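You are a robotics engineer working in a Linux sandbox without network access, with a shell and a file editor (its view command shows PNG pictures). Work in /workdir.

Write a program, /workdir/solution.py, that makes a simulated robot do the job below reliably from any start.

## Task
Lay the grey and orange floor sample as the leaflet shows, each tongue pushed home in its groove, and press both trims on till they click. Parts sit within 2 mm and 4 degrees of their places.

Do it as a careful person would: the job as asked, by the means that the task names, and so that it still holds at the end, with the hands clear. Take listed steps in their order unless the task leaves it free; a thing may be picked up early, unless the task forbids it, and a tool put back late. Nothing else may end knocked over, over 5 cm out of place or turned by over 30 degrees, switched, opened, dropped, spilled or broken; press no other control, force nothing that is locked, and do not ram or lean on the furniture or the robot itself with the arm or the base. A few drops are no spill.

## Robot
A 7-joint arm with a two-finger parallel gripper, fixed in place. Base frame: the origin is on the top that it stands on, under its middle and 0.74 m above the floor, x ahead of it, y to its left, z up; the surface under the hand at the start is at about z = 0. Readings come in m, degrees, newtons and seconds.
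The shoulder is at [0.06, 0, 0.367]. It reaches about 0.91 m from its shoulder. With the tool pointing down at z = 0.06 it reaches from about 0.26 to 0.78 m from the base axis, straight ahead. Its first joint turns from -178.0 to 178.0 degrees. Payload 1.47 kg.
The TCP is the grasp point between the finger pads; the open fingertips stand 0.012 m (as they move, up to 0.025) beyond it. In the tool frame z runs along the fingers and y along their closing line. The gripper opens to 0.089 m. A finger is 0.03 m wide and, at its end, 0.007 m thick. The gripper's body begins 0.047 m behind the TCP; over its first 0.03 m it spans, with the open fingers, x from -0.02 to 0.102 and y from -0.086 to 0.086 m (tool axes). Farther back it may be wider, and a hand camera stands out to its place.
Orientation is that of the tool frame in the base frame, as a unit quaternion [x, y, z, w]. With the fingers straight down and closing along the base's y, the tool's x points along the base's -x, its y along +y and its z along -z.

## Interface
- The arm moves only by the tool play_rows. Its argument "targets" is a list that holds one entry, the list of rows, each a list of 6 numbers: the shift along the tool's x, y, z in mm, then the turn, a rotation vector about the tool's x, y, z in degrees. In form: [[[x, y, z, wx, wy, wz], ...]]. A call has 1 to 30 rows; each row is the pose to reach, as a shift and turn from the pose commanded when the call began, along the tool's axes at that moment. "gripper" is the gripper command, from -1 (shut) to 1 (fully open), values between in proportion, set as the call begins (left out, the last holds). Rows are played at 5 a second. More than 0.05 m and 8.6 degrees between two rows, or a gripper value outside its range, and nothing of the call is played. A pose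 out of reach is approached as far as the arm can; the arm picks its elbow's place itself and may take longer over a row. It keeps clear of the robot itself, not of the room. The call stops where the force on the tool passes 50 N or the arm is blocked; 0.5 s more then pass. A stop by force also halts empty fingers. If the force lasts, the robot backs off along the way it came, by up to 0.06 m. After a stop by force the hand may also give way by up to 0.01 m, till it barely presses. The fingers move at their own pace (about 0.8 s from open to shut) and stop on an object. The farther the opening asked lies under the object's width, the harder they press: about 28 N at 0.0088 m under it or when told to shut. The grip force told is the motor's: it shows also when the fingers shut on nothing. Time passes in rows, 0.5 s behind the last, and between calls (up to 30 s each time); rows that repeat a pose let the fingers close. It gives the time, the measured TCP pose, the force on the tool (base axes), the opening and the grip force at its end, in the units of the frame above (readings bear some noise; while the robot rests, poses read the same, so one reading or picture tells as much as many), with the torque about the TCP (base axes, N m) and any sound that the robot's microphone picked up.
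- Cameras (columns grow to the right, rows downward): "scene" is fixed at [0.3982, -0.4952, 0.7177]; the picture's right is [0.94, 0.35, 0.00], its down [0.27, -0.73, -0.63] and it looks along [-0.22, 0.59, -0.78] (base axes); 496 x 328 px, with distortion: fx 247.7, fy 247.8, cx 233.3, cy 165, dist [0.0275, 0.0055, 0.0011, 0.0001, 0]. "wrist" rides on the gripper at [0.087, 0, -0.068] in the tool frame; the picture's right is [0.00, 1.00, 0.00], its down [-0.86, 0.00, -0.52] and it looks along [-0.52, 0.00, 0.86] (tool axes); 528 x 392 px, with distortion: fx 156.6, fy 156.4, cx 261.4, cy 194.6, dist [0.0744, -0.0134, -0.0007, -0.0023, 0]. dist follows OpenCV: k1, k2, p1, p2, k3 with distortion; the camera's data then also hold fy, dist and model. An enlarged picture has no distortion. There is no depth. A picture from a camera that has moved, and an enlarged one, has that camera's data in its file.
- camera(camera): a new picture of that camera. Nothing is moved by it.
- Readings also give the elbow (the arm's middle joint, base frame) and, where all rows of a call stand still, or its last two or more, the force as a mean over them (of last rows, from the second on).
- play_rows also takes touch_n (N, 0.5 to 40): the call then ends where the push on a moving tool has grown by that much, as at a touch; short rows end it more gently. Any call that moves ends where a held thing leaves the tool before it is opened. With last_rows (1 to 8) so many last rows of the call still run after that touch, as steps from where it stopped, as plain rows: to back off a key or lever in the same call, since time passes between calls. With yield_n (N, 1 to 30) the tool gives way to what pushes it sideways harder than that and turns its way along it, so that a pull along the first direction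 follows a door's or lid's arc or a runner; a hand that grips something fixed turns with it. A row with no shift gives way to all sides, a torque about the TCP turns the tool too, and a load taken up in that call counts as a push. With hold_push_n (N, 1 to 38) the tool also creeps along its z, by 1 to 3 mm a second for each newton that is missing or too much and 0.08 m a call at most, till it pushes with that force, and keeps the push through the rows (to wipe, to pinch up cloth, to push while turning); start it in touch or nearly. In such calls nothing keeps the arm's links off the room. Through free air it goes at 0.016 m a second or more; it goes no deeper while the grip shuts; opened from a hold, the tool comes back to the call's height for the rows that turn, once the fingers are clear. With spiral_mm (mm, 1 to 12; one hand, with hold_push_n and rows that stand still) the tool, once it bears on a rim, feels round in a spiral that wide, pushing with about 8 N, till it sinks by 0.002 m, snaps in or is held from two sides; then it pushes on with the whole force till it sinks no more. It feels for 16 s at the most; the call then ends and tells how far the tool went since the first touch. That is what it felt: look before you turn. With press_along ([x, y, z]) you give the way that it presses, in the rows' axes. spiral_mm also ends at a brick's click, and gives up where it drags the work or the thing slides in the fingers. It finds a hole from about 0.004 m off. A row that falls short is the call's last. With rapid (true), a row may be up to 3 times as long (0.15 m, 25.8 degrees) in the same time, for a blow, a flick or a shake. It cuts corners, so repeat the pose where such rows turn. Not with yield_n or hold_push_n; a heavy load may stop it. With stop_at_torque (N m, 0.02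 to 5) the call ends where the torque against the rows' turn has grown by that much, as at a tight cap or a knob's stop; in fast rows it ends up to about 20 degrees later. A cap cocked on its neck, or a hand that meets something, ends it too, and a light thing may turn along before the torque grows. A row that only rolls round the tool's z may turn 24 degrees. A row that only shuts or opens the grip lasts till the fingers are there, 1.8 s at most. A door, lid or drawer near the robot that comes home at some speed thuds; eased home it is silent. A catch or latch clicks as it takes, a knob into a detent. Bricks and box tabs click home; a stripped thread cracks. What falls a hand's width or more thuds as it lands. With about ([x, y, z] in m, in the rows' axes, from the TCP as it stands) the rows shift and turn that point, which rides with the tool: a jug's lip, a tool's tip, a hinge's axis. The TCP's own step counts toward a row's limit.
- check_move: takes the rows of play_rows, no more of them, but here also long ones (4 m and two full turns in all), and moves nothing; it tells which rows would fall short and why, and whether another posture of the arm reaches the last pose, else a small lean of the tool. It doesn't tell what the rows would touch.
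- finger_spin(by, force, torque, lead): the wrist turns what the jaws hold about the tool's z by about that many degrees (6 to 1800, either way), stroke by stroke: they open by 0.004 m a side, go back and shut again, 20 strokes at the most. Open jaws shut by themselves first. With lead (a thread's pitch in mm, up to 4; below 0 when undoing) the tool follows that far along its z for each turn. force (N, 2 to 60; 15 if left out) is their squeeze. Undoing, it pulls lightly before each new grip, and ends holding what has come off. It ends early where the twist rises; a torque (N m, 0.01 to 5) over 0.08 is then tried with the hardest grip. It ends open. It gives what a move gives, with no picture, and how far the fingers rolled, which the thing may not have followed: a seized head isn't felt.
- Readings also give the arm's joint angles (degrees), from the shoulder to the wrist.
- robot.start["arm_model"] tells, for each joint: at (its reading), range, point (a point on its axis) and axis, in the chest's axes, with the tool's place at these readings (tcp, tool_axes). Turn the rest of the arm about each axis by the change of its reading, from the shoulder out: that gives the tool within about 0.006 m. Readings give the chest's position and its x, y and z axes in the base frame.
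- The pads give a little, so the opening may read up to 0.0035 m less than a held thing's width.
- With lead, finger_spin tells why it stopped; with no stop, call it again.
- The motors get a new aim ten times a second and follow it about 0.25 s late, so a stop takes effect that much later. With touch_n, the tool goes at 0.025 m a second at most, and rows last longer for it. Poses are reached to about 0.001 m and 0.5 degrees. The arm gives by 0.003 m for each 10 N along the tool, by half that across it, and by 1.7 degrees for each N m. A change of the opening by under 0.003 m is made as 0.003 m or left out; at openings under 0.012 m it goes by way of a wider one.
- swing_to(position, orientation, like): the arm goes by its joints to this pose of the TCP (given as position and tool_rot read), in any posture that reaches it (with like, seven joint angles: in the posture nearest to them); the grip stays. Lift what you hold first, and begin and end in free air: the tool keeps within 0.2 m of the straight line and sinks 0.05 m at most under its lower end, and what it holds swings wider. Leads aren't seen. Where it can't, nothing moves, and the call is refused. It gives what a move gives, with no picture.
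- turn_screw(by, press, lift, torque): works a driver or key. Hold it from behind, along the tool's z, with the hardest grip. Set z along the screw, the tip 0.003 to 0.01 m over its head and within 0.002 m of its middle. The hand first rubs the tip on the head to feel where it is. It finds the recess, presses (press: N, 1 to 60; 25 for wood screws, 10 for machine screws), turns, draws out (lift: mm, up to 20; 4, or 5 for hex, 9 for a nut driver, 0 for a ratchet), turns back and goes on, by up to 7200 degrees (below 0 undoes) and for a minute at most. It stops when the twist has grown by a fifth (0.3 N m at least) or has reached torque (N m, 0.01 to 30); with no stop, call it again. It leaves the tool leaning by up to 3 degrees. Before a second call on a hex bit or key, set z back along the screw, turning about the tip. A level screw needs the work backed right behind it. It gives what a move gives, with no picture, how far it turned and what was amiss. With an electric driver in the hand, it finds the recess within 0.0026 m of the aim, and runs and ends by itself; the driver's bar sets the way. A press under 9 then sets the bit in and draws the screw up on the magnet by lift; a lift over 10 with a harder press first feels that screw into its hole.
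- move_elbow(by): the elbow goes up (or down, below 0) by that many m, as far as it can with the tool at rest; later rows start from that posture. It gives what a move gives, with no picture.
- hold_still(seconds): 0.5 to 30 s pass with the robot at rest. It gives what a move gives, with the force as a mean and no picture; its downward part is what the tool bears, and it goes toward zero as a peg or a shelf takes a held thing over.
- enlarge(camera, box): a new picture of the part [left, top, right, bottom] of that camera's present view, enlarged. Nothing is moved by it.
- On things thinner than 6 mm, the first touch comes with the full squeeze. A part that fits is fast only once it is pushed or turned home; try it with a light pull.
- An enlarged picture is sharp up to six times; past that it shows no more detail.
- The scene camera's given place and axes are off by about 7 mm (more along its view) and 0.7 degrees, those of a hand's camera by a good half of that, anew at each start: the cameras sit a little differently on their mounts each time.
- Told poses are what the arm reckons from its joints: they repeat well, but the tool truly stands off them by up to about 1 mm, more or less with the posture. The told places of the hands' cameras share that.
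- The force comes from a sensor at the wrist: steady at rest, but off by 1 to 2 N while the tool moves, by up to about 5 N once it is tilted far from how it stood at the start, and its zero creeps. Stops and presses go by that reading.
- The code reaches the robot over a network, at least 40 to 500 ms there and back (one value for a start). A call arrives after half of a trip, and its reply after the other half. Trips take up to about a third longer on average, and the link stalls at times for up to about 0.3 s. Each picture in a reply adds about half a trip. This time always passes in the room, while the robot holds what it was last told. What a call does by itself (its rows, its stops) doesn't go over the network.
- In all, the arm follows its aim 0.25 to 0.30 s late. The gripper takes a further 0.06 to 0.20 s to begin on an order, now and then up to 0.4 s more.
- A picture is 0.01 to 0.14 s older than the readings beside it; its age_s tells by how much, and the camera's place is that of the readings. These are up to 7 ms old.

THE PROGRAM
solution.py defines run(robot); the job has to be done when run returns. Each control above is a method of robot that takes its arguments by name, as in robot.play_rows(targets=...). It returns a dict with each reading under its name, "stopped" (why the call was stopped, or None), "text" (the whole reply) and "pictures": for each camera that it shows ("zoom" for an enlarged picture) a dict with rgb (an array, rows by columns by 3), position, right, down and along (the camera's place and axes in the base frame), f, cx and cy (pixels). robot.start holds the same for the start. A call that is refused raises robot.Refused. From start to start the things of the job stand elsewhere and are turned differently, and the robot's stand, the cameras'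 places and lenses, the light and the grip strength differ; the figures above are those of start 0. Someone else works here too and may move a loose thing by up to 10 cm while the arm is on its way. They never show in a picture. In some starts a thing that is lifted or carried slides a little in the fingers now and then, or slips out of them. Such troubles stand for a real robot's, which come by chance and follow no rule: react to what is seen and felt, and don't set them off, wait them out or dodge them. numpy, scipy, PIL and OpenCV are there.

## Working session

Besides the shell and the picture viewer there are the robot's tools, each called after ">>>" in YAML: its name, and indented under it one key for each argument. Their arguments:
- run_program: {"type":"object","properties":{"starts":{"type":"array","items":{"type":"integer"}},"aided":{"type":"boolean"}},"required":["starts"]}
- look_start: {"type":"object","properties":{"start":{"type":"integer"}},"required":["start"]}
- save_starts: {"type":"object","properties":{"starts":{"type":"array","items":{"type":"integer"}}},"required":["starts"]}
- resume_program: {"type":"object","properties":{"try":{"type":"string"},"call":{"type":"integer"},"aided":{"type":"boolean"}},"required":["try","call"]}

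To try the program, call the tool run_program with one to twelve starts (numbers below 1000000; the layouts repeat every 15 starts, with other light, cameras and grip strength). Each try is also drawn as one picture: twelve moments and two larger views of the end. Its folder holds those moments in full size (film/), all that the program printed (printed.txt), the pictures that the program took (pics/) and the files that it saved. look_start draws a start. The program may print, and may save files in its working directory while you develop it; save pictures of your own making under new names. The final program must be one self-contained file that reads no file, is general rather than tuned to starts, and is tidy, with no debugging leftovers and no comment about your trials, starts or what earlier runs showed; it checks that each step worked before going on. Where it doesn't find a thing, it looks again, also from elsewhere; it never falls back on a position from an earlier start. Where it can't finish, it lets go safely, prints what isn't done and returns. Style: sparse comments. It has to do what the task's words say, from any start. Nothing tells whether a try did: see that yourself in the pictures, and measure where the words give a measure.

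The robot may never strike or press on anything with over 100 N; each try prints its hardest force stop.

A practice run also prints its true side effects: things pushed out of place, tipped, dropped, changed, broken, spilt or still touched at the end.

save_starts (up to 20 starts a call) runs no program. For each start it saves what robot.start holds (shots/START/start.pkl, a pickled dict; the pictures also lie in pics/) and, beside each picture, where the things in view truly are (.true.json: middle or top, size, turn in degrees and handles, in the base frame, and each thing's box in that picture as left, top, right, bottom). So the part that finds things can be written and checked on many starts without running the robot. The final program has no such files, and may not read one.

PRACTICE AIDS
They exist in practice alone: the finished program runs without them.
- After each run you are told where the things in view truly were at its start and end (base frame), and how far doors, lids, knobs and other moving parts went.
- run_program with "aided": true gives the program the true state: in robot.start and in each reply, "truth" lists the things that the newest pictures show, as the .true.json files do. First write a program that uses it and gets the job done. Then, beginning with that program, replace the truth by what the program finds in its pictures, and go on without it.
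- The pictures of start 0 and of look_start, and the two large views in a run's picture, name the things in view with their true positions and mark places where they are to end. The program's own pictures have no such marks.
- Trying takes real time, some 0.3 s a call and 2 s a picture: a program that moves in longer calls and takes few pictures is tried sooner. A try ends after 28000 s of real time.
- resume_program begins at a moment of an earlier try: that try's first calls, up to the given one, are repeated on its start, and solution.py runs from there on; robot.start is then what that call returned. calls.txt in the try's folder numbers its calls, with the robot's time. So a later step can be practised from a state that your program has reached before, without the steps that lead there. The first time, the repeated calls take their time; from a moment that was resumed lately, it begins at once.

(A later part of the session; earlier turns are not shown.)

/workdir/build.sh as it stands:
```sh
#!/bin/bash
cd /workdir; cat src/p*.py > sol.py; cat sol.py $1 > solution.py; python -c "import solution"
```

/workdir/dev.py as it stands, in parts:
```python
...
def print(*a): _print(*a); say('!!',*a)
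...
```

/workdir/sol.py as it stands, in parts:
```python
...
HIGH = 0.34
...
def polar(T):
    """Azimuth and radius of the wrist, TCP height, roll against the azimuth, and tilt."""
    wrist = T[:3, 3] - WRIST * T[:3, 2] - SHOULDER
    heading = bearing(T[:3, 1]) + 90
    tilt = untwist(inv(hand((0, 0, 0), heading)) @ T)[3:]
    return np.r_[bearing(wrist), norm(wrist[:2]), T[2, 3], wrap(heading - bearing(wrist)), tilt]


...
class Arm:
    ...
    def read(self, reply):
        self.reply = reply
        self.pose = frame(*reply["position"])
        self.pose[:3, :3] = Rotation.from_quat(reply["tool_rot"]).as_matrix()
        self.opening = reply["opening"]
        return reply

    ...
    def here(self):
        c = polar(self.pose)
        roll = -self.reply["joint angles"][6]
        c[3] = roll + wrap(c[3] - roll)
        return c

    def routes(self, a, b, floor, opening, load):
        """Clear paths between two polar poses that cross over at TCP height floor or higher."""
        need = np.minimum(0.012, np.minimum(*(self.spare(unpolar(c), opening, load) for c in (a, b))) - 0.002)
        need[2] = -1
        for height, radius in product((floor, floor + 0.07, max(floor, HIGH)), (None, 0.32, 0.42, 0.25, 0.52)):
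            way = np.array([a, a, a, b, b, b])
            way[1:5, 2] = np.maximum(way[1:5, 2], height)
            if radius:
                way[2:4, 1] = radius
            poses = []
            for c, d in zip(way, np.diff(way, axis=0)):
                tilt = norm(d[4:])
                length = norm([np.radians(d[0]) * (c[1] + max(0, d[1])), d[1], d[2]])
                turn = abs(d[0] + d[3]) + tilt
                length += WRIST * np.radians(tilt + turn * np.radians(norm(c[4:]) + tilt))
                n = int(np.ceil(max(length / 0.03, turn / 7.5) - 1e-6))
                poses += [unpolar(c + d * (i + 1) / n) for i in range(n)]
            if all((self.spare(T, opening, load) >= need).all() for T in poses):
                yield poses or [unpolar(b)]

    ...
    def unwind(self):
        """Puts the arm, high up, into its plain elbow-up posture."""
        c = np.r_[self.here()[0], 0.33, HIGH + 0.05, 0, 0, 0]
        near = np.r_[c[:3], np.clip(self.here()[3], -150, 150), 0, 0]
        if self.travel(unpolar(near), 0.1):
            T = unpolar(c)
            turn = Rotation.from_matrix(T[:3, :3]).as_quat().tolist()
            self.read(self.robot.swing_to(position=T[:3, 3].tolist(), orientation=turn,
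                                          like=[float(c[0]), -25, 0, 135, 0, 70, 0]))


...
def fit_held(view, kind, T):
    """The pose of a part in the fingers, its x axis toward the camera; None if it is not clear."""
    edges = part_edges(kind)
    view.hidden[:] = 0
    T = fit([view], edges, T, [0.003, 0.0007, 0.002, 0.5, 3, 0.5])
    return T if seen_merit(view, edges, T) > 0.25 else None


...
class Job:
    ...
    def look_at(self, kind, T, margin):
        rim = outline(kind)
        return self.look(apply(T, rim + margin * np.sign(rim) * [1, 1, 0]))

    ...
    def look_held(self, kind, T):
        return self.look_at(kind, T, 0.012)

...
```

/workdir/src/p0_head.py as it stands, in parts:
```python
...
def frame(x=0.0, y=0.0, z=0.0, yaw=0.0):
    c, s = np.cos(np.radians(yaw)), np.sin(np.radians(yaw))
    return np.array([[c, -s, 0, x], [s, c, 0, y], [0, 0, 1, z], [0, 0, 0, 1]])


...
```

```bash
cd /workdir; cat src/p3_job.py
```

```text
# ---------------------------------------------------------------- the job

def steps():
    """Each part with its pose on the board, in the leaflet's order."""
    blocks = [(PATTERN[row][col], frame(-0.069 + SIDE * col, 0.069 - SIDE * row, FLOOR_Z))
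              for row in range(3) for col in range(3)]
    return blocks + [("short", frame(0.0785, 0.027, FLOOR_Z, 90)), ("long", frame(-0.015, -0.0785, FLOOR_Z))]


def between_pins(place):
    return place[0, 3] > 0.03 and place[1, 3] < -0.03


def landings(kind, place, turn):
    """Where on the board a part may be set down that is gripped with this turn."""
    if kind not in TONES:
        outward = frame(0.0006, 0) if kind == "short" else frame(0, -0.0006)
        return [outward @ place @ frame(yaw=yaw) for yaw in (0, 180)]
    if between_pins(place):
        return [] if turn % 180 else [place @ frame(0.0053, -0.022, 0, -4)]
    return [place @ (frame(0.022, -0.009) if turn % 180 else frame(0.009, -0.022))]


def square(point, half):
    return point + corners((-half, half), (-half, half), [0])


def lowest(kind, T):
    return apply(T, outline(kind))[:, 2].min()


class Job:
    def __init__(self, robot):
        self.robot, self.arm = robot, Arm(robot)
        self.eye = inv(self.arm.pose) @ camera_pose(robot.start["pictures"]["wrist"])
        self.mount = np.eye(4)
        self.board = self.wood = self.source = None
        self.laid, self.stock, self.leads, self.vacant, self.blocked = [], [], [], [], []

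    # ------------------------------------------------------------ looking

    def look(self, points=None, camera="wrist"):
        """A picture enlarged to these points, with the hand and its load masked out."""
        arm, lens = self.arm, self.robot.start["pictures"][camera]
        low, high = np.zeros(2), np.array(lens["rgb"].shape[1::-1])
        if points is not None:
            local = apply(inv(arm.pose @ self.eye @ self.mount), points)
            ray = local[:, :2] / np.maximum(local[:, 2:], 0.3 * norm(local, axis=1, keepdims=True))
            r2 = np.minimum((ray ** 2).sum(axis=1, keepdims=True), 3)
            pixels = lens["f"] * ray * (1 + lens["dist"][0] * r2 + lens["dist"][1] * r2 ** 2) + [lens["cx"], lens["cy"]]
            low, high = np.clip(pixels.min(axis=0), 0, high - 30), np.clip(pixels.max(axis=0), 30, high)
        reply = self.robot.enlarge(camera=camera, box=[int(v) for v in (*low, *np.ceil(high))])
        view = View(reply["pictures"]["zoom"], self.mount if camera == "wrist" else np.eye(4))
        if camera == "wrist":
            for box in hand_boxes(arm.opening):
                view.hide(apply(arm.pose, box))
        return view

    def look_at(self, kind, T, margin):
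        rim = outline(kind)
        return self.look(apply(T, rim + margin * np.sign(rim) * [1, 1, 0]))

    def look_at_board(self):
        view = self.look(square(apply(self.board, (0, 0, BOARD_Z)), 0.16))
        if self.arm.load:
            kind, held = self.arm.load
            view.hide(apply(self.arm.pose @ held, outline(kind) * [1.12, 1.12, 1]))
        return view

    def cost(self, T, opening, load=None):
        """The arm's strain, plus a price on straying from the work area into unseen room."""
        stray = norm((T[:3, 3] - WRIST * T[:3, 2] - self.board[:3, 3])[:2])
        return self.arm.strain(T, opening, load) + 10 * max(0, stray - 0.42)

    def hover(self, point, height, aim=8, side=0.0, roll=None):
        """Brings the wrist camera over point, which then lies aim degrees behind the plumb line."""
        arm, options = self.arm, []
        wanted, weight = (arm.here()[3], 1 / 900) if roll is None else (roll, 1 / 80)
        for heading, lean, ease in product(range(0, 360, 15), (0, 15, 30), (0, 1, 2)):
            ahead = height * np.tan(np.radians(aim and aim - lean)) - 0.03 * ease
            eye = point + ahead * unit(heading) + side * (1 - ease / 2) * unit(heading + 90)
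            T = hand((0, 0, 0), heading, lean)
            T[:3, 3] = eye + [0, 0, height + 0.02 * ease] - (T @ self.eye @ self.mount)[:3, 3]
            price = weight * abs(polar(T)[3] - wanted) + lean / 40 + 0.8 * ease
            options.append((self.cost(T, arm.opening, arm.load) + price, T, ()))
        arm.travel_to_best(options, 0.09)

    def rise_high(self):
        if self.arm.pose[2, 3] < HIGH:
            self.arm.slide(frame(z=HIGH - self.arm.pose[2, 3]) @ self.arm.pose, 0.03)

    def glimpse_board(self):
        """Yields likely poses of the board, seen from one place after another."""
        arm = self.arm
        self.rise_high()
        for azimuth in (None, 0, -50, -100, 50, 100):
            if azimuth is None or arm.travel(unpolar(np.r_[azimuth, 0.3, HIGH + 0.03, 0, 0, 10]), HIGH):
                seen = [find_board(self.look(camera=camera), (0.4, 0), 0.62) for camera in ("scene", "wrist")]
                for value, T in sorted(seen, key=lambda s: -s[0]):
                    if value > 0.38 and 0.15 < norm((T[:3, 3] - SHOULDER)[:2]) < 0.8:
                        yield T

    def survey(self):
        """Finds the board and the leaflet from high above."""
        arm = self.arm
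        for board in self.glimpse_board():
            views, value = [], 0
            azimuth, radius = polar(hand(board[:3, 3], 0))[:2]
            first = 90 if arm.here()[3] > 0 else -90
            for roll, lean in ((first, 0), (0, 0), (-first, 0), (-first / 2, 25), (first / 2, 25)):
                spot = np.r_[azimuth, np.clip(radius - 0.03, 0.25, 0.6), HIGH + lean / 1000, roll, 0, lean]
                if not arm.travel(unpolar(spot), HIGH):
                    continue
                views.append(self.look())
                if self.board is None:
                    view = self.look(square(board[:3, 3], 0.2))
                    value, T = find_board(view, board[:3, 3], 0.12)
                    if value > 0.4:
                        self.board, self.wood = frame(z=-T[2, 3]) @ T, board_colours(view, T)[0]
                if len(views) >= 3 and self.board is not None:
                    value, arm.leaflet = find_leaflet(views, self.board)
                    if value > 0.36:
                        return
            if self.board is not None and value > 0.25:
                return
            self.board = arm.leaflet = None
        raise Trouble("the board or the leaflet is not to be seen")

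    def calibrate(self):
        """Learns how the wrist camera truly sits, from pictures of the board from six places."""
        first = 100 if self.arm.here()[3] > 0 else -100
        for _ in range(2):
            views, self.mount = [], np.eye(4)
            for i, roll in enumerate((first, first, 0, 0, -first, -first)):
                side = 0.1 if i % 4 in (0, 3) else -0.1
                self.hover(apply(self.board, (0, 0, BOARD_Z)), (0.17, 0.23)[i % 2], side=side, roll=roll)
                views.append(self.look_at_board())
            self.mount, self.board = calibrate(views, self.board)
            for view in views:
                view.pose = view.told @ self.mount
            if min(seen_merit(view, board_edges(4), self.board) for view in views) > 0.35:
                return
            self.overview()
            first = -first
        raise Trouble("the pictures of the board disagree")

    def track_board(self, view):
        """Follows small shifts of the board; tells whether it still is where it was thought to be."""
        edges = board_edges(6, self.laid)
        T = fit([view], edges, self.board, flat(0.0015, 0.5, 0.0004))
        if seen_merit(view, edges, T) < 0.3:
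            return False
        self.board = T
        return True

    def overview(self):
        """Looks at the board from above and finds it anew if it has been moved."""
        for height, roll in ((0.25, None), (0.38, None), (0.25, None), (0.4, 80), (0.25, None), (0.4, -80), (0.25, 0)):
            self.hover(apply(self.board, (0, 0, BOARD_Z)), height, roll=roll)
            if height > 0.3:
                value, T = find_board(self.look(square(self.board[:3, 3], 0.3)), self.board[:3, 3], 0.16, self.laid)
                if value > 0.3:
                    self.board = frame(z=-T[2, 3]) @ T
            elif self.track_board(self.look_at_board()):
                return
        raise Trouble("the board is not to be seen")

    def scan(self, spot, kind, roll=None):
        """Notes the loose parts round a spot; the kind sought is looked for on top of things, too."""
        self.hover(np.r_[spot[:2], TRAY_Z + THICK], 0.38, roll=roll)
        view = self.look(square(np.r_[spot[:2], TRAY_Z], 0.22))
        laid = [self.board @ place for _, place in self.laid]
        kinds = {k for k, _ in steps()[len(self.laid):]}
        heights = [(k, TRAY_Z + THICK) for k in kinds]
        if norm((spot - self.board[:3, 3])[:2]) < 0.25:
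            heights += [(kind, FLOOR_Z), (kind, FLOOR_Z + 0.012)]
        found = [(value, k, T) for k, z in heights
                 for value, T in find_parts(view, k, np.r_[spot[:2], z], 0.22, self.wood)]
        fresh = []
        for value, k, T in sorted(found, key=lambda f: -f[0]):
            sight = np.linspace(T[:3, 3] + [0, 0, 0.005], view.pose[:3, 3], 30)
            if self.arm.distance(sight).min() > 0 and all(gap(T, L)[0] > 0.011 for L in laid) and \
                    all(gap(T, other)[0] > 0.03 for _, _, other in fresh):
                fresh.append((value, k, T))
        self.stock = fresh + [old for old in self.stock if all(gap(old[2], T)[0] > 0.03 for _, _, T in fresh)]

    def examine(self, kind, guess):
        """The pose of a part near guess, from close above, or None."""
        block = kind in TONES
        for roll in (None, -self.arm.here()[3] / 2 + 40):
            self.hover(guess[:3, 3], 0.19 if block else 0.26, 0 if block else 8, roll=roll)
            view = self.look_at(kind, guess, 0.035)
            found = find_parts(view, kind, guess[:3, 3], 0.03, self.wood)
            if not found:
                return None
            T = guess = lie(view, kind, found[0][1])
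            if merit([view], part_edges(kind), T) < 0.4:
                continue
            if not block:
                return T
            signs, turn = max((tongue_signs(view, T @ frame(yaw=turn)).min(), turn) for turn in range(0, 360, 90))
            if signs > 0.05:
                return T @ frame(yaw=turn)
        return None

    def find(self, kind):
        """The pose of a loose part of this kind; what lies on the board or is hardest to reach comes first."""
        def order(entry):
            value, _, T = entry
            on_board = abs(apply(inv(self.board), T[:3, 3])[:2]).max() < 0.14
            return value < 0.45, not on_board, -abs(norm((T[:3, 3] - SHOULDER)[:2]) - 0.45)

        row = bearing(self.arm.leaflet[:, 0])
        row += 0 if kind == "orange" else 180
        around = [self.board[:3, 3] + 0.3 * unit(row + a) for a in (0, 180, 60, -60, 120, -120)]
        spots = [(spot, None) for spot in around + [self.board[:3, 3]]] + [(spot, 70) for spot in around[:2]]
        for _ in range(30):
            known = sorted((entry for entry in self.stock if entry[1] == kind), key=order)
            try:
                if self.leads:
                    self.scan(self.leads.pop(), kind)
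                elif known:
                    self.stock = [entry for entry in self.stock if entry is not known[0]]
                    T = self.examine(kind, known[0][2])
                    if T is not None:
                        return T
                    if known[0][0] > 0.45:
                        self.leads.append(known[0][2][:3, 3])
                        self.stock.append((0, kind, known[0][2]))
                elif spots:
                    spot, roll = spots.pop(0)
                    if self.arm.distance(spot[None])[0] > 0.03:
                        self.scan(spot, kind, roll)
                else:
                    break
            except Trouble as trouble:
                print(f"while looking for the {NAMES[kind]}: {trouble}")
        raise GiveUp(f"no {NAMES[kind]} is to be found")

    # ------------------------------------------------------------ handling

    def plans(self, kind, T, place, view):
        """Ways to grip the part at T and to set it down, with their costs."""
        block = kind in TONES
        width, depth = (SIDE + TONGUE, 0.012) if block else (SIZES[kind][1], 0.006)
        opening, plans = width + 0.011, []
        near = [V for V in self.vacant if 0.3 < norm((V[:3, 3] - SHOULDER)[:2]) < 0.62][:2]
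        for turn, lean, shift in product(range(0, 360, 90 if block else 180), (0, 10, -10, 18, -18, 25, -25, 32, 40),
                                         (0,) if block else (0, -0.025, 0.025)):
            middle = np.array([-TONGUE / 2, TONGUE / 2, 0] if block else [shift, 0, 0])
            grip = stance(middle, turn, lean, width, depth)
            load = (kind, inv(grip))
            price = self.cost(T @ grip, opening) + self.cost(frame(z=0.035) @ T @ grip, opening)
            if not np.isfinite(price):
                continue
            price += abs(lean) / 25 + 40 * abs(shift) + self.arm.turn_cost(T @ grip)
            price += 3 * clutter(view, T @ frame(*middle, turn), opening)
            price += 3 * sum(gap(T, B)[0] < 0.02 and abs(B[:3, 1] @ (T @ grip)[:3, 1]) > 0.7 for B in self.blocked)
            goals = [(self.board @ L, L, 0) for L in landings(kind, place, turn)]
            if block:
                goals += [(V @ frame(yaw=yaw), None, 8) for V in near for yaw in range(0, 360, 90)]
            for goal, landing, extra in goals:
                turning = abs(polar(goal @ grip)[3] - polar(T @ grip)[3]) / 900
                plans.append((price + extra + turning + self.cost(goal @ grip, width, load), grip, goal, landing))
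        return cheapest(plans, 12), opening

    def carry_pose(self, kind, T, held):
        """Tool pose that holds the part over T at carrying height."""
        return frame(z=max(CARRY_Z - lowest(kind, T), 0.02)) @ T @ inv(held)

    def pick(self, kind, T, place):
        """Takes the part at T; returns where to set it down: on the board, or else (None) at a handier spot."""
        arm = self.arm
        plans, opening = self.plans(kind, T, place, self.look_at(kind, T, 0.025))
        for _, grip, goal, landing in plans:
            start, end = (self.carry_pose(kind, P, inv(grip)) for P in (T, goal))
            carry = next(arm.routes(polar(start), polar(end), end[2, 3], opening - 0.011, (kind, inv(grip))), None)
            then = carry and [T @ grip, start] + thinned(carry, 12) + [goal @ grip]
            if then and arm.travel(frame(z=0.035) @ T @ grip, 0.09, opening, then):
                break
        else:
            raise Trouble("no grip is in reach")
        self.leads.append(T[:3, 3])
        view, edges = self.look_at(kind, T, 0.015), part_edges(kind)
        now = fit([view], edges, T, flat(0.0015, 1, 0.0005))
        if seen_merit(view, edges, now) < 0.3 or gap(now, T)[0] > 0.005:
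            raise Trouble("the part is no longer where it was")
        T = now
        arm.slide(frame(z=0.016) @ T @ grip, 0.01)
        if arm.feel(T @ grip):
            short = arm.pose[2, 3] - (T @ grip)[2, 3]
            if short > (0.005 if kind in TONES else 0.002):
                self.blocked.append(frame(*(T[:3, 3] - arm.pose[:3, 3])) @ arm.pose)
                raise Trouble("a finger came down on something")
            arm.rise(0.003)
        held = inv(grip) @ inv(T) @ frame(z=(T @ grip)[2, 3] - arm.pose[2, 3]) @ T
        arm.grip(0)
        if not self.holds(kind):
            raise Trouble("the grip missed")
        arm.load, self.source = (kind, held), T
        arm.slide(self.carry_pose(kind, arm.pose @ held, held), 0.008)
        self.leads.pop()
        if kind in TONES and abs(T[2, 3] - TRAY_Z - THICK) < 0.002 and T[2, 2] > 0.999:
            self.vacant = [V for V in self.vacant if gap(V, T)[0] > 0.06] + [T]
        return goal, landing

    def holds(self, kind):
        return -0.004 < self.arm.opening - SIZES[kind][1] < (0.006 if kind in TONES else 0.002)

    def check_load(self):
        """Measures how the part sits in the fingers now."""
        arm = self.arm
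        kind, held = arm.load
        if not self.holds(kind):
            raise Trouble("the part has left the fingers")
        T = arm.pose @ held
        square_on = frame(yaw=round((bearing(arm.pose[:, 1]) + 90 - bearing(T[:, 0])) / 90) * 90)
        T = fit_held(self.look_held(kind, T), kind, T @ square_on)
        if T is not None:
            arm.load = (kind, inv(arm.pose) @ T @ inv(square_on))

    def look_held(self, kind, T):
        return self.look_at(kind, T, 0.012)

    def bring(self, goal):
        arm = self.arm
        above = self.carry_pose(arm.load[0], goal, arm.load[1])
        if not arm.travel(above, above[2, 3]):
            raise Trouble("no way to carry the part there")

    def lower(self, goal, rest):
        """Lowers the load toward goal until it touches or its underside is at height rest; returns that height."""
        arm = self.arm
        kind, held = arm.load
        bottom = lowest(kind, goal)
        arm.slide(frame(z=FLOOR_Z + 0.004 - bottom) @ goal @ inv(held), 0.006)
        arm.feel(frame(z=rest - bottom) @ goal @ inv(held), creep=0.007)
        if not self.holds(kind):
            raise Trouble("the part has left the fingers")
        return lowest(kind, arm.pose @ held)

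    def release(self):
        arm = self.arm
        T = arm.pose @ arm.load[1]
        arm.grip(arm.opening + 0.0075)
        arm.load = None
        arm.rise(0.024, 0.008)
        return T

    def set_down(self, kind, landing):
        """Carries the part to its landing on the board and lets go; returns its pose on the board."""
        block = kind in TONES
        for nudge in (0, 0.001, -0.001, 0.002, -0.002):
            self.bring(self.board @ landing)
            self.check_load()
            if not self.track_board(self.look_at_board()):
                self.overview()
                self.bring(self.board @ landing)
                self.check_load()
            goal = self.board @ frame(nudge) @ landing
            if self.lower(goal, BOARD_Z - 0.003 if block else PIN_Z - 0.0035) < (BOARD_Z + 0.003 if block else PIN_Z - 0.002):
                return inv(self.board) @ self.release()
            self.arm.rise(0.012, 0.006)
        raise Trouble("the part does not go down on the board")

    def touch_pose(self, point, heading, depth, stroke):
        """Brings the shut fingers over a point of the board; returns their pose down at it."""
        arm, options = self.arm, []
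        for turn, lean in product((0, 180), (0, 10, -10, 20, -20)):
            T = self.board @ stance(point, heading + turn, lean, 0, depth)
            end = frame(*(self.board[:3, :3] @ stroke)) @ T
            above = frame(z=depth + 0.007) @ T
            options.append((self.cost(T, 0) + self.cost(end, 0) + abs(lean) / 15 + arm.turn_cost(T), above, (T, end)))
        return arm.travel_to_best(options, FLOOR_Z + 0.007 + fingertip(0), 0)[2]

    def push_home(self, place, T):
        """Pushes the block at T on the board into the corner, side by side."""
        arm = self.arm
        offset = np.r_[(T - place)[:2, 3], 0]
        first = int(-offset[1] > offset[0])
        slack = 0.004 + SIDE / 2 * abs(T[1, 0])
        for axis in (first, 1 - first, first):
            outward = unit(-90 * axis)
            away = max(offset @ outward, 0) + slack
            offset[axis] = 0
            point = place[:3, 3] + offset + (SIDE / 2 + FINGER + away) * outward
            if between_pins(place) and axis == 0:
                point[1] += 0.013
            start, end = self.touch_pose(point, 90 - 90 * axis, 0.0065, -(away + 0.0025) * outward)
            if arm.feel(start, creep=0.001):
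                raise Trouble("the fingers came down on something")
            arm.feel(end, 3.5, 0.003, 0.005)
            back = frame(*(self.board[:3, :3] @ outward * 0.004)) @ arm.pose
            arm.play([back, back, frame(z=0.007) @ back, frame(z=0.0145) @ back])
            slack = 0.005

    def press_home(self, place):
        """Presses a trim down on its pins; tells whether it clicked."""
        arm = self.arm
        for along, force in ((0, 30), (0.05, 36), (-0.05, 36), (0, 40)):
            start, _ = self.touch_pose(apply(place, (along, 0, 0)), bearing(place[:, 0]), 0, np.zeros(3))
            arm.feel(frame(z=-0.003) @ start, creep=0.007)
            arm.play(arm.line(arm.pose, frame(z=-0.016) @ arm.pose, 0.001), touch_n=force)
            clicked = bool(arm.reply.get("heard"))
            arm.play(arm.line(arm.pose, frame(z=0.024) @ arm.pose, 0.006))
            if clicked:
                return True
        return False

    def inspect(self, kind, place):
        """From the overview: the pose on the board of the part at or near place, or None."""
        view = self.look_at(kind, self.board @ place, 0.012)
        edges = laid_edges(kind)
        T = fit([view], edges, self.board @ place, flat(0.0015, 1))
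        return inv(self.board) @ T if seen_merit(view, edges, T) > 0.3 else None

    def fetch(self, kind, place):
        """Gets a part onto the board beside its place; returns its pose there."""
        for _ in range(3):
            T = self.find(kind)
            local = inv(self.board) @ T
            if pushable(kind, place, local):
                return local
            goal, landing = self.pick(kind, T, place)
            if landing is not None:
                return self.set_down(kind, landing)
            self.bring(goal)
            self.check_load()
            self.lower(goal, lowest(kind, goal) - 0.003)
            self.stock.append((1, kind, self.release()))
        raise Trouble("no grip suits the place")

    def lay(self, kind, place):
        T = self.fetch(kind, place)
        self.leads.append(apply(self.board, T[:3, 3]))
        for _ in range(3):
            if kind in TONES:
                self.push_home(place, T)
            self.overview()
            T = self.inspect(kind, place)
            if T is None or not pushable(kind, place, T):
                break
            if seated(kind, place, T) and (kind in TONES or self.press_home(place)):
                self.leads.pop()
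                return
        raise Trouble("the part is not home")

    def recover(self):
        """Puts back what the hand still holds, or notes where it was lost, and lifts the hand."""
        arm = self.arm
        if arm.load and self.holds(arm.load[0]):
            kind = arm.load[0]
            try:
                self.bring(self.source)
            except Trouble as trouble:
                print(f"setting the {NAMES[kind]} down where it is: {trouble}")
            arm.feel(frame(z=-lowest(kind, arm.pose @ arm.load[1]) - 0.003) @ arm.pose)
            self.leads.append(self.release()[:3, 3])
        elif arm.load:
            self.leads.append((arm.pose @ arm.load[1])[:3, 3])
            arm.load = None
        elif arm.opening > 0.005 and arm.pose[2, 3] < 0.06:
            arm.grip(arm.opening + 0.006)
        if arm.pose[2, 3] < 0.08:
            arm.play(arm.line(arm.pose, frame(z=0.08 - arm.pose[2, 3]) @ arm.pose, 0.01))

    def attempt(self, what, action, tries):
        for count in range(1, tries + 1):
            try:
                return action()
            except (Trouble, self.robot.Refused) as trouble:
                print(f"{what}: {trouble}")
            try:
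                self.recover()
                if count % 3 == 0:
                    self.arm.unwind()
            except (Trouble, self.robot.Refused) as trouble:
                print(f"while recovering: {trouble}")
        raise GiveUp(f"{what} failed {tries} times")

    def work(self):
        self.attempt("finding the board", self.survey, 2)
        self.attempt("measuring the board", self.calibrate, 3)
        for kind, place in steps():
            self.attempt(f"laying the {NAMES[kind]}", lambda: self.lay(kind, place), 9)
            self.laid.append((kind, place))
        self.attempt("the last look", self.overview, 2)


def run(robot):
    job = Job(robot)
    try:
        job.work()
        print("The floor sample is laid and both trims have clicked on.")
    except GiveUp as reason:
        left = ", ".join(NAMES[kind] for kind, _ in steps()[len(job.laid):])
        print(f"Stopped: {reason}. Not done: {left or 'the last check'}.")
```

```bash
cd /workdir; python - <<'E'
import re
p='src/p3_job.py'; s=open(p).read()
s=s.replace("np.r_[azimuth, 0.3, HIGH + 0.03, 0, 0, 10]","np.r_[azimuth, 0.3, HIGH + 0.03, 0, 0, 10, 0]")
s=s.replace("HIGH + lean / 1000, roll, 0, lean]","HIGH + lean / 1000, roll, 0, lean, 0]")
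s=s.replace("""        T = fit_held(self.look_held(kind, T), kind, T @ square_on)""","""        T = fit_held(self.look_at(kind, T, 0.012), kind, T @ square_on)""")
s=s.replace("""    def look_held(self, kind, T):
        return self.look_at(kind, T, 0.012)

""","")
open(p,'w').write(s)
p='src/p1_arm.py'; s=open(p).read()
s=s.replace("HIGH + 0.05, 0, 0, 0]","HIGH + 0.05, 0, 0, 0, 0]").replace("-150, 150), 0, 0]","-150, 150), 0, 0, 0]")
s=s.replace("""    def routes(self""","""    def turn_cost(self, T):
        return abs(polar(T)[3] - self.here()[3]) / 900

    def routes(self""")
open(p,'w').write(s)
E
./build.sh dev.py; python -m pyflakes sol.py 2>&1 | head
```

```text
python3.13: No module named pyflakes
```

>>> run_program:
  starts: [5]
  aided: true

```text
start 5: the program ran to its end; ended at 783 s after 551 calls; force stops 0; side effects: none; picture: runs/014_start5/film.png
truly, at the start (base frame, m): sample board middle [0.387, -0.3, 0.017], turned 179.0 degrees; orange floor block middle [0.152, -0.189, 0.011], turned 180.0 degrees; orange floor block middle [0.042, -0.253, 0.011], turned 7.0 degrees; grey floor block middle [0.732, -0.189, 0.011], turned 180.0 degrees; grey floor block middle [0.632, -0.189, 0.011], turned 180.0 degrees; orange floor block middle [0.148, -0.282, 0.011], turned 90.0 degrees; orange floor block middle [0.027, -0.338, 0.011], turned 115.0 degrees; grey floor block middle [0.749, -0.281, 0.011], turned -144.0 degrees; grey floor block middle [0.632, -0.282, 0.011], turned 180.0 degrees; orange floor block middle [0.148, -0.375, 0.011], turned 90.0 degrees; long edge trim middle [0.68, -0.35, 0.011], turned 180.0 degrees; short edge trim middle [0.68, -0.402, 0.011], turned -90.0 degrees; trim tray middle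 [0.68, -0.28, 0.006], turned 180.0 degrees
truly, at the end (base frame, m): sample board middle [0.387, -0.3, 0.017], turned 179.0 degrees; orange floor block middle [0.457, -0.372, 0.027], turned 179.0 degrees; orange floor block middle [0.403, -0.372, 0.027], turned 179.0 degrees; grey floor block middle [0.458, -0.318, 0.027], turned 179.0 degrees; grey floor block middle [0.404, -0.263, 0.027], turned 179.0 degrees; orange floor block middle [0.403, -0.318, 0.027], turned 179.0 degrees; orange floor block middle [0.349, -0.317, 0.027], turned 179.0 degrees; grey floor block middle [0.349, -0.371, 0.027], turned 179.0 degrees; grey floor block middle [0.458, -0.264, 0.027], turned 179.0 degrees; orange floor block middle [0.35, -0.263, 0.027], turned 179.0 degrees; long edge trim middle [0.402, -0.222, 0.027], turned 180.0 degrees; short edge trim middle [0.308, -0.327, 0.027], turned 179.0 degrees; floor sample leaflet middle [0.374, -0.55, 0.133], turned 180.0 degrees; block tray middle [0.1, -0.28, 0.006], turned 180.0 degrees; trim tray middle [0.68, -0.28, 0.006], turned 180.0 degrees
The floor sample is laid and both trims have clicked on.
cpu 31
```

```bash
cd /workdir; cat runs/014_start5/log.txt; ls runs/014_start5 runs/014_start5/film
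```

```text
survey #5 [ 382.27 -301.24] 179.0 leaflet [ 375.23 -550.92] 179.3
calib #11 [-2.16  4.95 -2.05 -0.02  0.12 -0.3 ] [ 385.74 -300.37] 179.46
  scan #12 ['o0.73', 'o0.71', 'o0.70', 'o0.70', 'o0.68', 'g0.41', 'g0.38']
0 examine #13 orange (array([ 149.53, -186.48,   18.  ]), -180, np.float64(0.0))
  pick #15 [-68.8    0.25   0.07 -21.45   0.06  -9.82  -0.01] op 57.7 shift [ 0.41 -0.07 -1.02 -0.19] [-40.   1. -24. 173.  16.  16.  10.] 
  held #16 [-0.98 -0.65  0.65 -0.28  0.95 -0.2 ] op 57.7
  board #17 True [ 0.13 -0.18 -0.24  0.39] 0.44
  lower 19.4 True [-0.3  0.5  0.4] [  0.55 -42.99  -9.33]
    feel push_home True 1.9 z 51.4 [-1.1  0.5  0.1]
    feel push_home False 1.1 z 51.2 [-0.7  2.4  1. ]
    feel push_home False 1.8 z 51.8 [-2.5  0.4  0.8]
  board #18 True [-0.28  0.23  0.44 -0.45] 0.49
  inspect #19 [-0.25 -0.48  0.    0.27]
1 examine #20 orange (array([  43.03, -254.84,   18.  ]), 7, np.float64(0.0))
    nofollow pick [ -46.35    0.48    0.04 -134.24    0.      0.      0.  ]
    nofollow pick [ -46.35    0.48    0.04 -134.24    0.      0.      0.  ]
    nofollow pick [ -46.35    0.48    0.04 -134.24    0.      0.      0.  ]
  pick #22 [-94.04   0.25   0.07  10.69  -0.08  -0.09   0.  ] op 57.7 shift [ 0.24  0.28 -0.56 -0.02] [-107.    5.   10.  171.  -11.    4.   -3.] 
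  held #23 [-0.88  0.36 -0.84  0.04  0.39  0.06] op 57.3
  board #24 True [ 0.02  0.   -0.47 -0.06] 0.59
  lower 19.3 True [-0.5  0.   0.6] [  0.48 137.72   0.32]
    feel push_home False 1.5 z 51.1 [-2.7  0.5  0.4]
    feel push_home True 1.6 z 51.1 [-0.3  1.   0.9]
    feel push_home False 1.5 z 51.3 [-2.6  0.   0.8]
  board #25 True [ 0.23 -0.21  0.35  0.01] 0.53
  inspect #26 [-0.24 -0.05  0.   -0.08]
2 examine #27 grey None
2 examine #28 grey None
  scan #29 ['s0.66', 'l0.63', 'g0.54', 'g0.54', 'g0.53', 'g0.52', 'o0.73', 'o0.70', 'o0.68']
2 examine #30 grey (array([ 745.07, -280.26,   18.  ]), -144, np.float64(0.0))
  pick #32 [-18.87   0.68   0.08 -34.95   0.21  18.22   0.03] op 57.7 shift [-0.18  0.5  -0.11 -0.03] [-31.  68.  20.  61. -40.  43.  55.] 
  held #33 [-0.34 -1.36 -1.95  0.14  0.9   0.15] op 57.7
  board #34 True [ 0.46  1.   -0.4   0.12] 0.36
  lower 18.9 True [-0.1  0.5  1.7] [  0.39 -43.65  19.2 ]
    feel push_home False 0.7 z 51.2 [-2.6  0.2  1. ]
    feel push_home True 2.6 z 50.8 [-0.2  1.1  0.2]
    feel push_home True 1.0 z 51.2 [-1.2 -0.2  0.1]
  board #35 True [-0.39 -1.28  0.08 -0.19] 0.53
  inspect #36 [-0.67  0.33  0.    0.12]
3 examine #37 grey (array([ 728.47, -187.19,   18.  ]), -180, np.float64(0.0))
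  pick #39 [-15.78   0.7    0.07 105.94  -0.     0.16  -0.  ] op 57.7 shift [-0.39 -0.27 -0.42  0.02] [-37.  76.  48.  53. -51.  68. -88.] 
  held #40 [ 0.2   0.39 -1.37 -0.4   0.49 -0.23] op 57.7
  board #41 True [-0.5  -0.17  0.27 -0.11] 0.56
  lower 19.2 True [-0.3  0.2  0.9] [  0.49 129.08   0.57]
    feel push_home True 1.9 z 51.6 [-0.9  0.2  0.2]
    feel push_home False 1.4 z 51.3 [-0.7  2.2  1. ]
    feel push_home True 1.7 z 51.6 [-1.3  0.1  0.3]
  board #42 True [ 0.06  0.72 -0.16  0.16] 0.54
  inspect #43 [-0.13 -0.34  0.   -0.32]
4 examine #44 orange (array([ 149.49, -279.4 ,   18.  ]), 90, np.float64(0.0))
  pick #46 [ -72.78    0.29    0.07 -106.76    0.     -0.23   -0.  ] op 57.7 shift [-0.2   0.54 -0.17  0.04] [-98.  10.  19. 163. -23.   8. 124.] 
  held #47 [-0.25 -0.51 -0.66 -0.06  0.09 -0.26] op 57.7
  board #48 True [ 0.28 -0.15 -0.31  0.12] 0.53
  lower 19.1 True [0.1 0.1 0.5] [  0.44 -46.09  -0.  ]
    feel push_home False 1.4 z 50.9 [-2.7  1.2  1.4]
    feel push_home False 1.7 z 50.9 [0.7 2.6 0.9]
    feel push_home True 1.5 z 51.1 [-0.9  0.5  0.4]
  board #49 True [-0.37 -0.29  0.07 -0.09] 0.59
  inspect #50 [ 0.14  0.13  0.   -0.02]
5 examine #51 orange (array([  28.28, -335.51,   18.  ]), 115, np.float64(0.0))
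  pick #53 [-95.83   0.34   0.07 -58.99   0.05  -0.22  -0.  ] op 57.7 shift [ 0.57  1.08 -0.86 -0.15] [-130.   16.   27.  153.  -31.   14.   82.] 
  held #54 [ 0.07 -0.46 -0.15  0.04  0.13 -0.42] op 57.7
  board #55 True [ 0.38  0.25 -0.17  0.11] 0.55
  lower 19.3 True [-0.3 -0.1  1. ] [  0.41 -40.96   0.41]
    feel push_home True 1.3 z 51.3 [-1.3  0.1  0.3]
    feel push_home False 1.6 z 51.4 [-0.5  2.3  0.3]
    feel push_home False 2.0 z 50.4 [-2.9 -0.5  1.2]
  board #56 True [-0.29 -0.14  0.17 -0.07] 0.58
  inspect #57 [0.06 0.1  0.   0.  ]
6 examine #58 grey (array([ 628.44, -280.17,   18.  ]), -180, np.float64(0.0))
  pick #60 [-26.05   0.63   0.07 -64.36  -0.08   0.41  -0.  ] op 57.7 shift [ 0.03  0.24 -0.48 -0.06] [-52.  59.  35.  82. -39.  52.  85.] 
  held #61 [ 0.07 -0.43 -0.6   0.16  0.51 -0.03] op 57.7
  board #62 True [ 0.42 -0.    0.01 -0.1 ] 0.54
  lower 19.8 True [-0.5  0.2  0.9] [  0.45 -56.42   0.65]
    feel push_home True 1.6 z 51.1 [-0.7 -0.1  0.3]
    feel push_home False 1.1 z 51.4 [-0.9  2.8  0.8]
    feel push_home True 1.4 z 50.9 [-0.6  0.2  0.6]
  board #63 True [-0.42  0.07 -0.18  0.07] 0.52
  inspect #64 [0.11 0.01 0.   0.11]
7 examine #65 grey (array([ 628.61, -187.05,   18.  ]), -180, np.float64(0.0))
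  pick #67 [-18.24   0.6    0.07  18.24  -0.23  -0.11   0.  ] op 57.3 shift [-0.43  0.3  -0.55 -0.12] [-57.  61.  50.  91. -55.  55.  12.] 
  held #68 [-0.54  0.33 -0.88 -0.06  0.39 -0.13] op 57.3
  board #69 True [ 0.43  0.38 -0.02  0.01] 0.32
  lower 19.5 True [0.4 0.1 0.4] [ 0.41 35.73  0.57]
    feel push_home False 1.7 z 51.3 [0.  2.7 0.8]
    feel push_home False 1.2 z 51.4 [-2.3  0.1  0.5]
    feel push_home True 1.5 z 51.3 [-0.1  1.1  0.4]
  board #70 True [-0.2  -0.26  0.14 -0.02] 0.57
  inspect #71 [ 0.42  0.35  0.   -0.02]
    nofollow travel_to_best [-85.05   0.32   0.14  40.05   0.     0.    -0.  ]
    nofollow travel_to_best [-85.05   0.32   0.14  40.05   0.     0.    -0.  ]
8 examine #72 orange (array([ 149.85, -372.8 ,   18.  ]), 90, np.float64(0.0))
  pick #74 [-75.41   0.34   0.07 -14.83   0.1    9.98   0.01] op 57.7 shift [-0.55  1.23 -0.79 -0.2 ] [-101.   20.   14.  148.  -60.    6.   62.] 
  held #75 [ 1.22 -0.05  0.05  0.2   0.52 -0.25] op 57.7
  board #76 False [0. 0. 0. 0.] 0.12
  board #77 True [-0.   -0.33  0.12 -0.02] 0.53
  held #78 [-0.26 -0.09  0.3  -0.05  0.02  0.02] op 57.7
  lower 19.2 True [ 0.1 -0.1  0.2] [ 0.34 40.14 10.44]
    feel push_home False 1.1 z 50.9 [-0.2  2.3  1.3]
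    feel push_home False 1.4 z 51.2 [-2.3 -0.5  0.7]
    feel push_home False 1.2 z 51.3 [-0.6  2.4  0.7]
  board #79 True [-0.35 -0.    0.09  0.03] 0.58
  inspect #80 [0.23 0.54 0.   0.05]
9 examine #81 short (array([ 678.49, -402.23,   18.  ]), 0, np.float64(0.0))
  pick #83 [-36.5    0.67   0.09  36.33  -0.32  18.06  -0.05] op 23.9 shift [ 0.15  0.18 -0.37  0.05] [-62.  74.  47.  64. -46.  45. -18.] 
  held #84 [-0.48  0.1  -0.98  0.1   0.47 -0.21] op 23.9
  board #85 True [ 0.44  0.88 -0.16  0.08] 0.53
  lower 27.7 True [ 0.4 -0.1  1.3] [  0.35 -44.6   18.39]
  board #86 True [-0.18 -0.66 -0.24 -0.05] 0.58
  inspect #87 [ 0.15 -0.66  0.   -0.16]
    feel press_home True 4.7 z 59.2 [ 0.4 -0.2  0.6]
    heard snap z 58.2 [0.  0.4 1.5]
10 examine #88 long (array([ 678.24, -350.62,   18.  ]), 0, np.float64(0.0))
  pick #90 [-31.41   0.67   0.08  31.07   0.03   9.98   0.  ] op 23.9 shift [ 0.54  0.24 -0.35 -0.09] [-52.  67.  36.  66. -36.  49. -15.] 
  held #91 [-0.61 -0.11 -1.6  -0.09  0.72  0.49] op 23.9
  board #92 False [0. 0. 0. 0.] 0.19
  board #93 True [-0.44 -0.1   0.31 -0.03] 0.55
  held #94 [-0.23  0.15  0.33  0.02 -0.43 -0.17] op 23.9
  lower 27.9 False [ 0.4 -0.5 -1. ] [ 0.37 35.61 10.33]
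  board #95 True [-0.03 -0.04  0.11  0.04] 0.55
  inspect #96 [-0.65 -0.66  0.    0.09]
    feel press_home True 4.1 z 59.1 [ 0.1 -0.4  0.6]
    heard snap z 58.0 [0.8 0.2 1.1]
  board #97 True [-0.1  -0.    0.24 -0.03] 0.56
!! The floor sample is laid and both trims have clicked on.
runs/014_start5:
calls.txt
film
film.png
log.pkl
log.txt
pics
printed.txt
solution.py

runs/014_start5/film:
00_0s.png
01_39s.png
02_66s.png
03_105s.png
04_135s.png
05_190s.png
06_244s.png
07_335s.png
08_416s.png
09_573s.png
10_673s.png
11_783s.png
```

View /workdir/runs/014_start5/film.png

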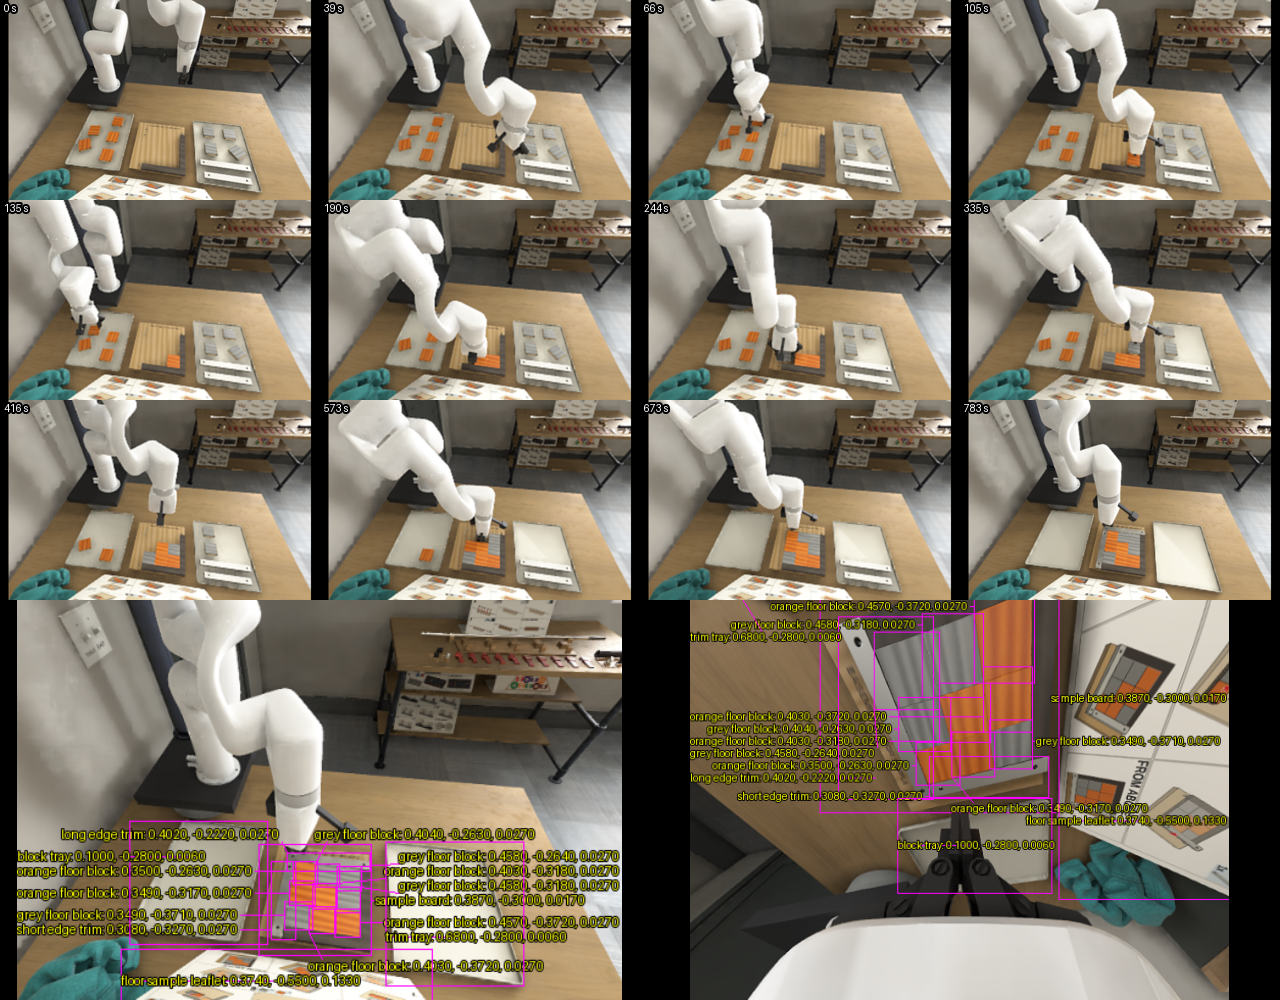

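```bash
cd /workdir; cat > ev.py <<'E'
import pickle,sys,glob,numpy as np,sol as S
np.set_printoptions(precision=1,suppress=True,linewidth=200)
def pose(t): 
    return S.frame(*t['middle'],t['turn'])
if __name__=='__main__':
    L=pickle.load(open(glob.glob('runs/%s*/log.pkl'%sys.argv[1])[0],'rb'))
    print(L[-1]['truth'])
E
python ev.py 014 | cut -c1-1800; head -30 runs/014_start5/calls.txt | cut -c1-200; du -sh runs/014_start5; df -h /workdir | tail -1
```

```text
[{'name': 'sample board', 'centre': [0.387, -0.3, 0.017], 'size': [0.24, 0.24, 0.034], 'yaw': 179.0, 'tilt': 0, 'foot_top_z': [0.0, 0.034]}, {'name': 'orange floor block', 'centre': [0.457, -0.372, 0.027], 'size': [0.057, 0.057, 0.014], 'yaw': 179.0, 'tilt': 0, 'foot_top_z': [0.02, 0.034]}, {'name': 'orange floor block', 'centre': [0.403, -0.372, 0.027], 'size': [0.057, 0.057, 0.014], 'yaw': 179.0, 'tilt': 0, 'foot_top_z': [0.02, 0.034]}, {'name': 'grey floor block', 'centre': [0.458, -0.318, 0.027], 'size': [0.057, 0.057, 0.014], 'yaw': 179.0, 'tilt': 0, 'foot_top_z': [0.02, 0.034]}, {'name': 'grey floor block', 'centre': [0.404, -0.263, 0.027], 'size': [0.057, 0.057, 0.014], 'yaw': 179.0, 'tilt': 0, 'foot_top_z': [0.02, 0.034]}, {'name': 'orange floor block', 'centre': [0.403, -0.318, 0.027], 'size': [0.057, 0.057, 0.014], 'yaw': 179.0, 'tilt': 0, 'foot_top_z': [0.02, 0.034]}, {'name': 'orange floor block', 'centre': [0.349, -0.317, 0.027], 'size': [0.057, 0.057, 0.014], 'yaw': 179.0, 'tilt': 0, 'foot_top_z': [0.02, 0.034]}, {'name': 'grey floor block', 'centre': [0.349, -0.371, 0.027], 'size': [0.057, 0.057, 0.014], 'yaw': 179.0, 'tilt': 0, 'foot_top_z': [0.02, 0.034]}, {'name': 'grey floor block', 'centre': [0.458, -0.264, 0.027], 'size': [0.057, 0.057, 0.014], 'yaw': 179.0, 'tilt': 0, 'foot_top_z': [0.02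, 0.034]}, {'name': 'orange floor block', 'centre': [0.35, -0.263, 0.027], 'size': [0.057, 0.057, 0.014], 'yaw': 179.0, 'tilt': 0, 'foot_top_z': [0.02, 0.034]}, {'name': 'long edge trim', 'centre': [0.402, -0.222, 0.027], 'size': [0.21, 0.024, 0.014], 'yaw': 180.0, 'tilt': 0, 'foot_top_z': [0.02, 0.034]}, {'name': 'short edge trim', 'centre': [0.308, -0.327, 0.027], 'size': [0.024, 0.186, 0.014], 'yaw': 179.0, 'tilt': 0, 'foot_top_z': [0.02, 0.034]}, {'name': 'floor
1 1.2 s play_rows
2 1.4 s enlarge
3 4.0 s enlarge
4 6.7 s check_move
5 9.5 s play_rows
6 9.7 s enlarge
7 10.0 s enlarge
8 10.8 s check_move
9 14.1 s play_rows
10 14.2 s enlarge
11 14.5 s check_move
12 17.6 s play_rows
13 17.8 s enlarge
14 19.9 s check_move
15 22.4 s play_rows
16 22.6 s enlarge
17 23.0 s check_move
18 25.3 s play_rows
19 26.2 s play_rows
20 26.4 s enlarge
21 26.7 s check_move
22 30.4 s play_rows
23 31.3 s play_rows
24 31.5 s enlarge
25 31.9 s check_move
26 34.0 s play_rows
27 34.9 s play_rows
28 35.1 s enlarge
29 35.4 s check_move
30 38.9 s play_rows
94M	runs/014_start5
/dev/vda        252G  1.9G   80G   3% /
```

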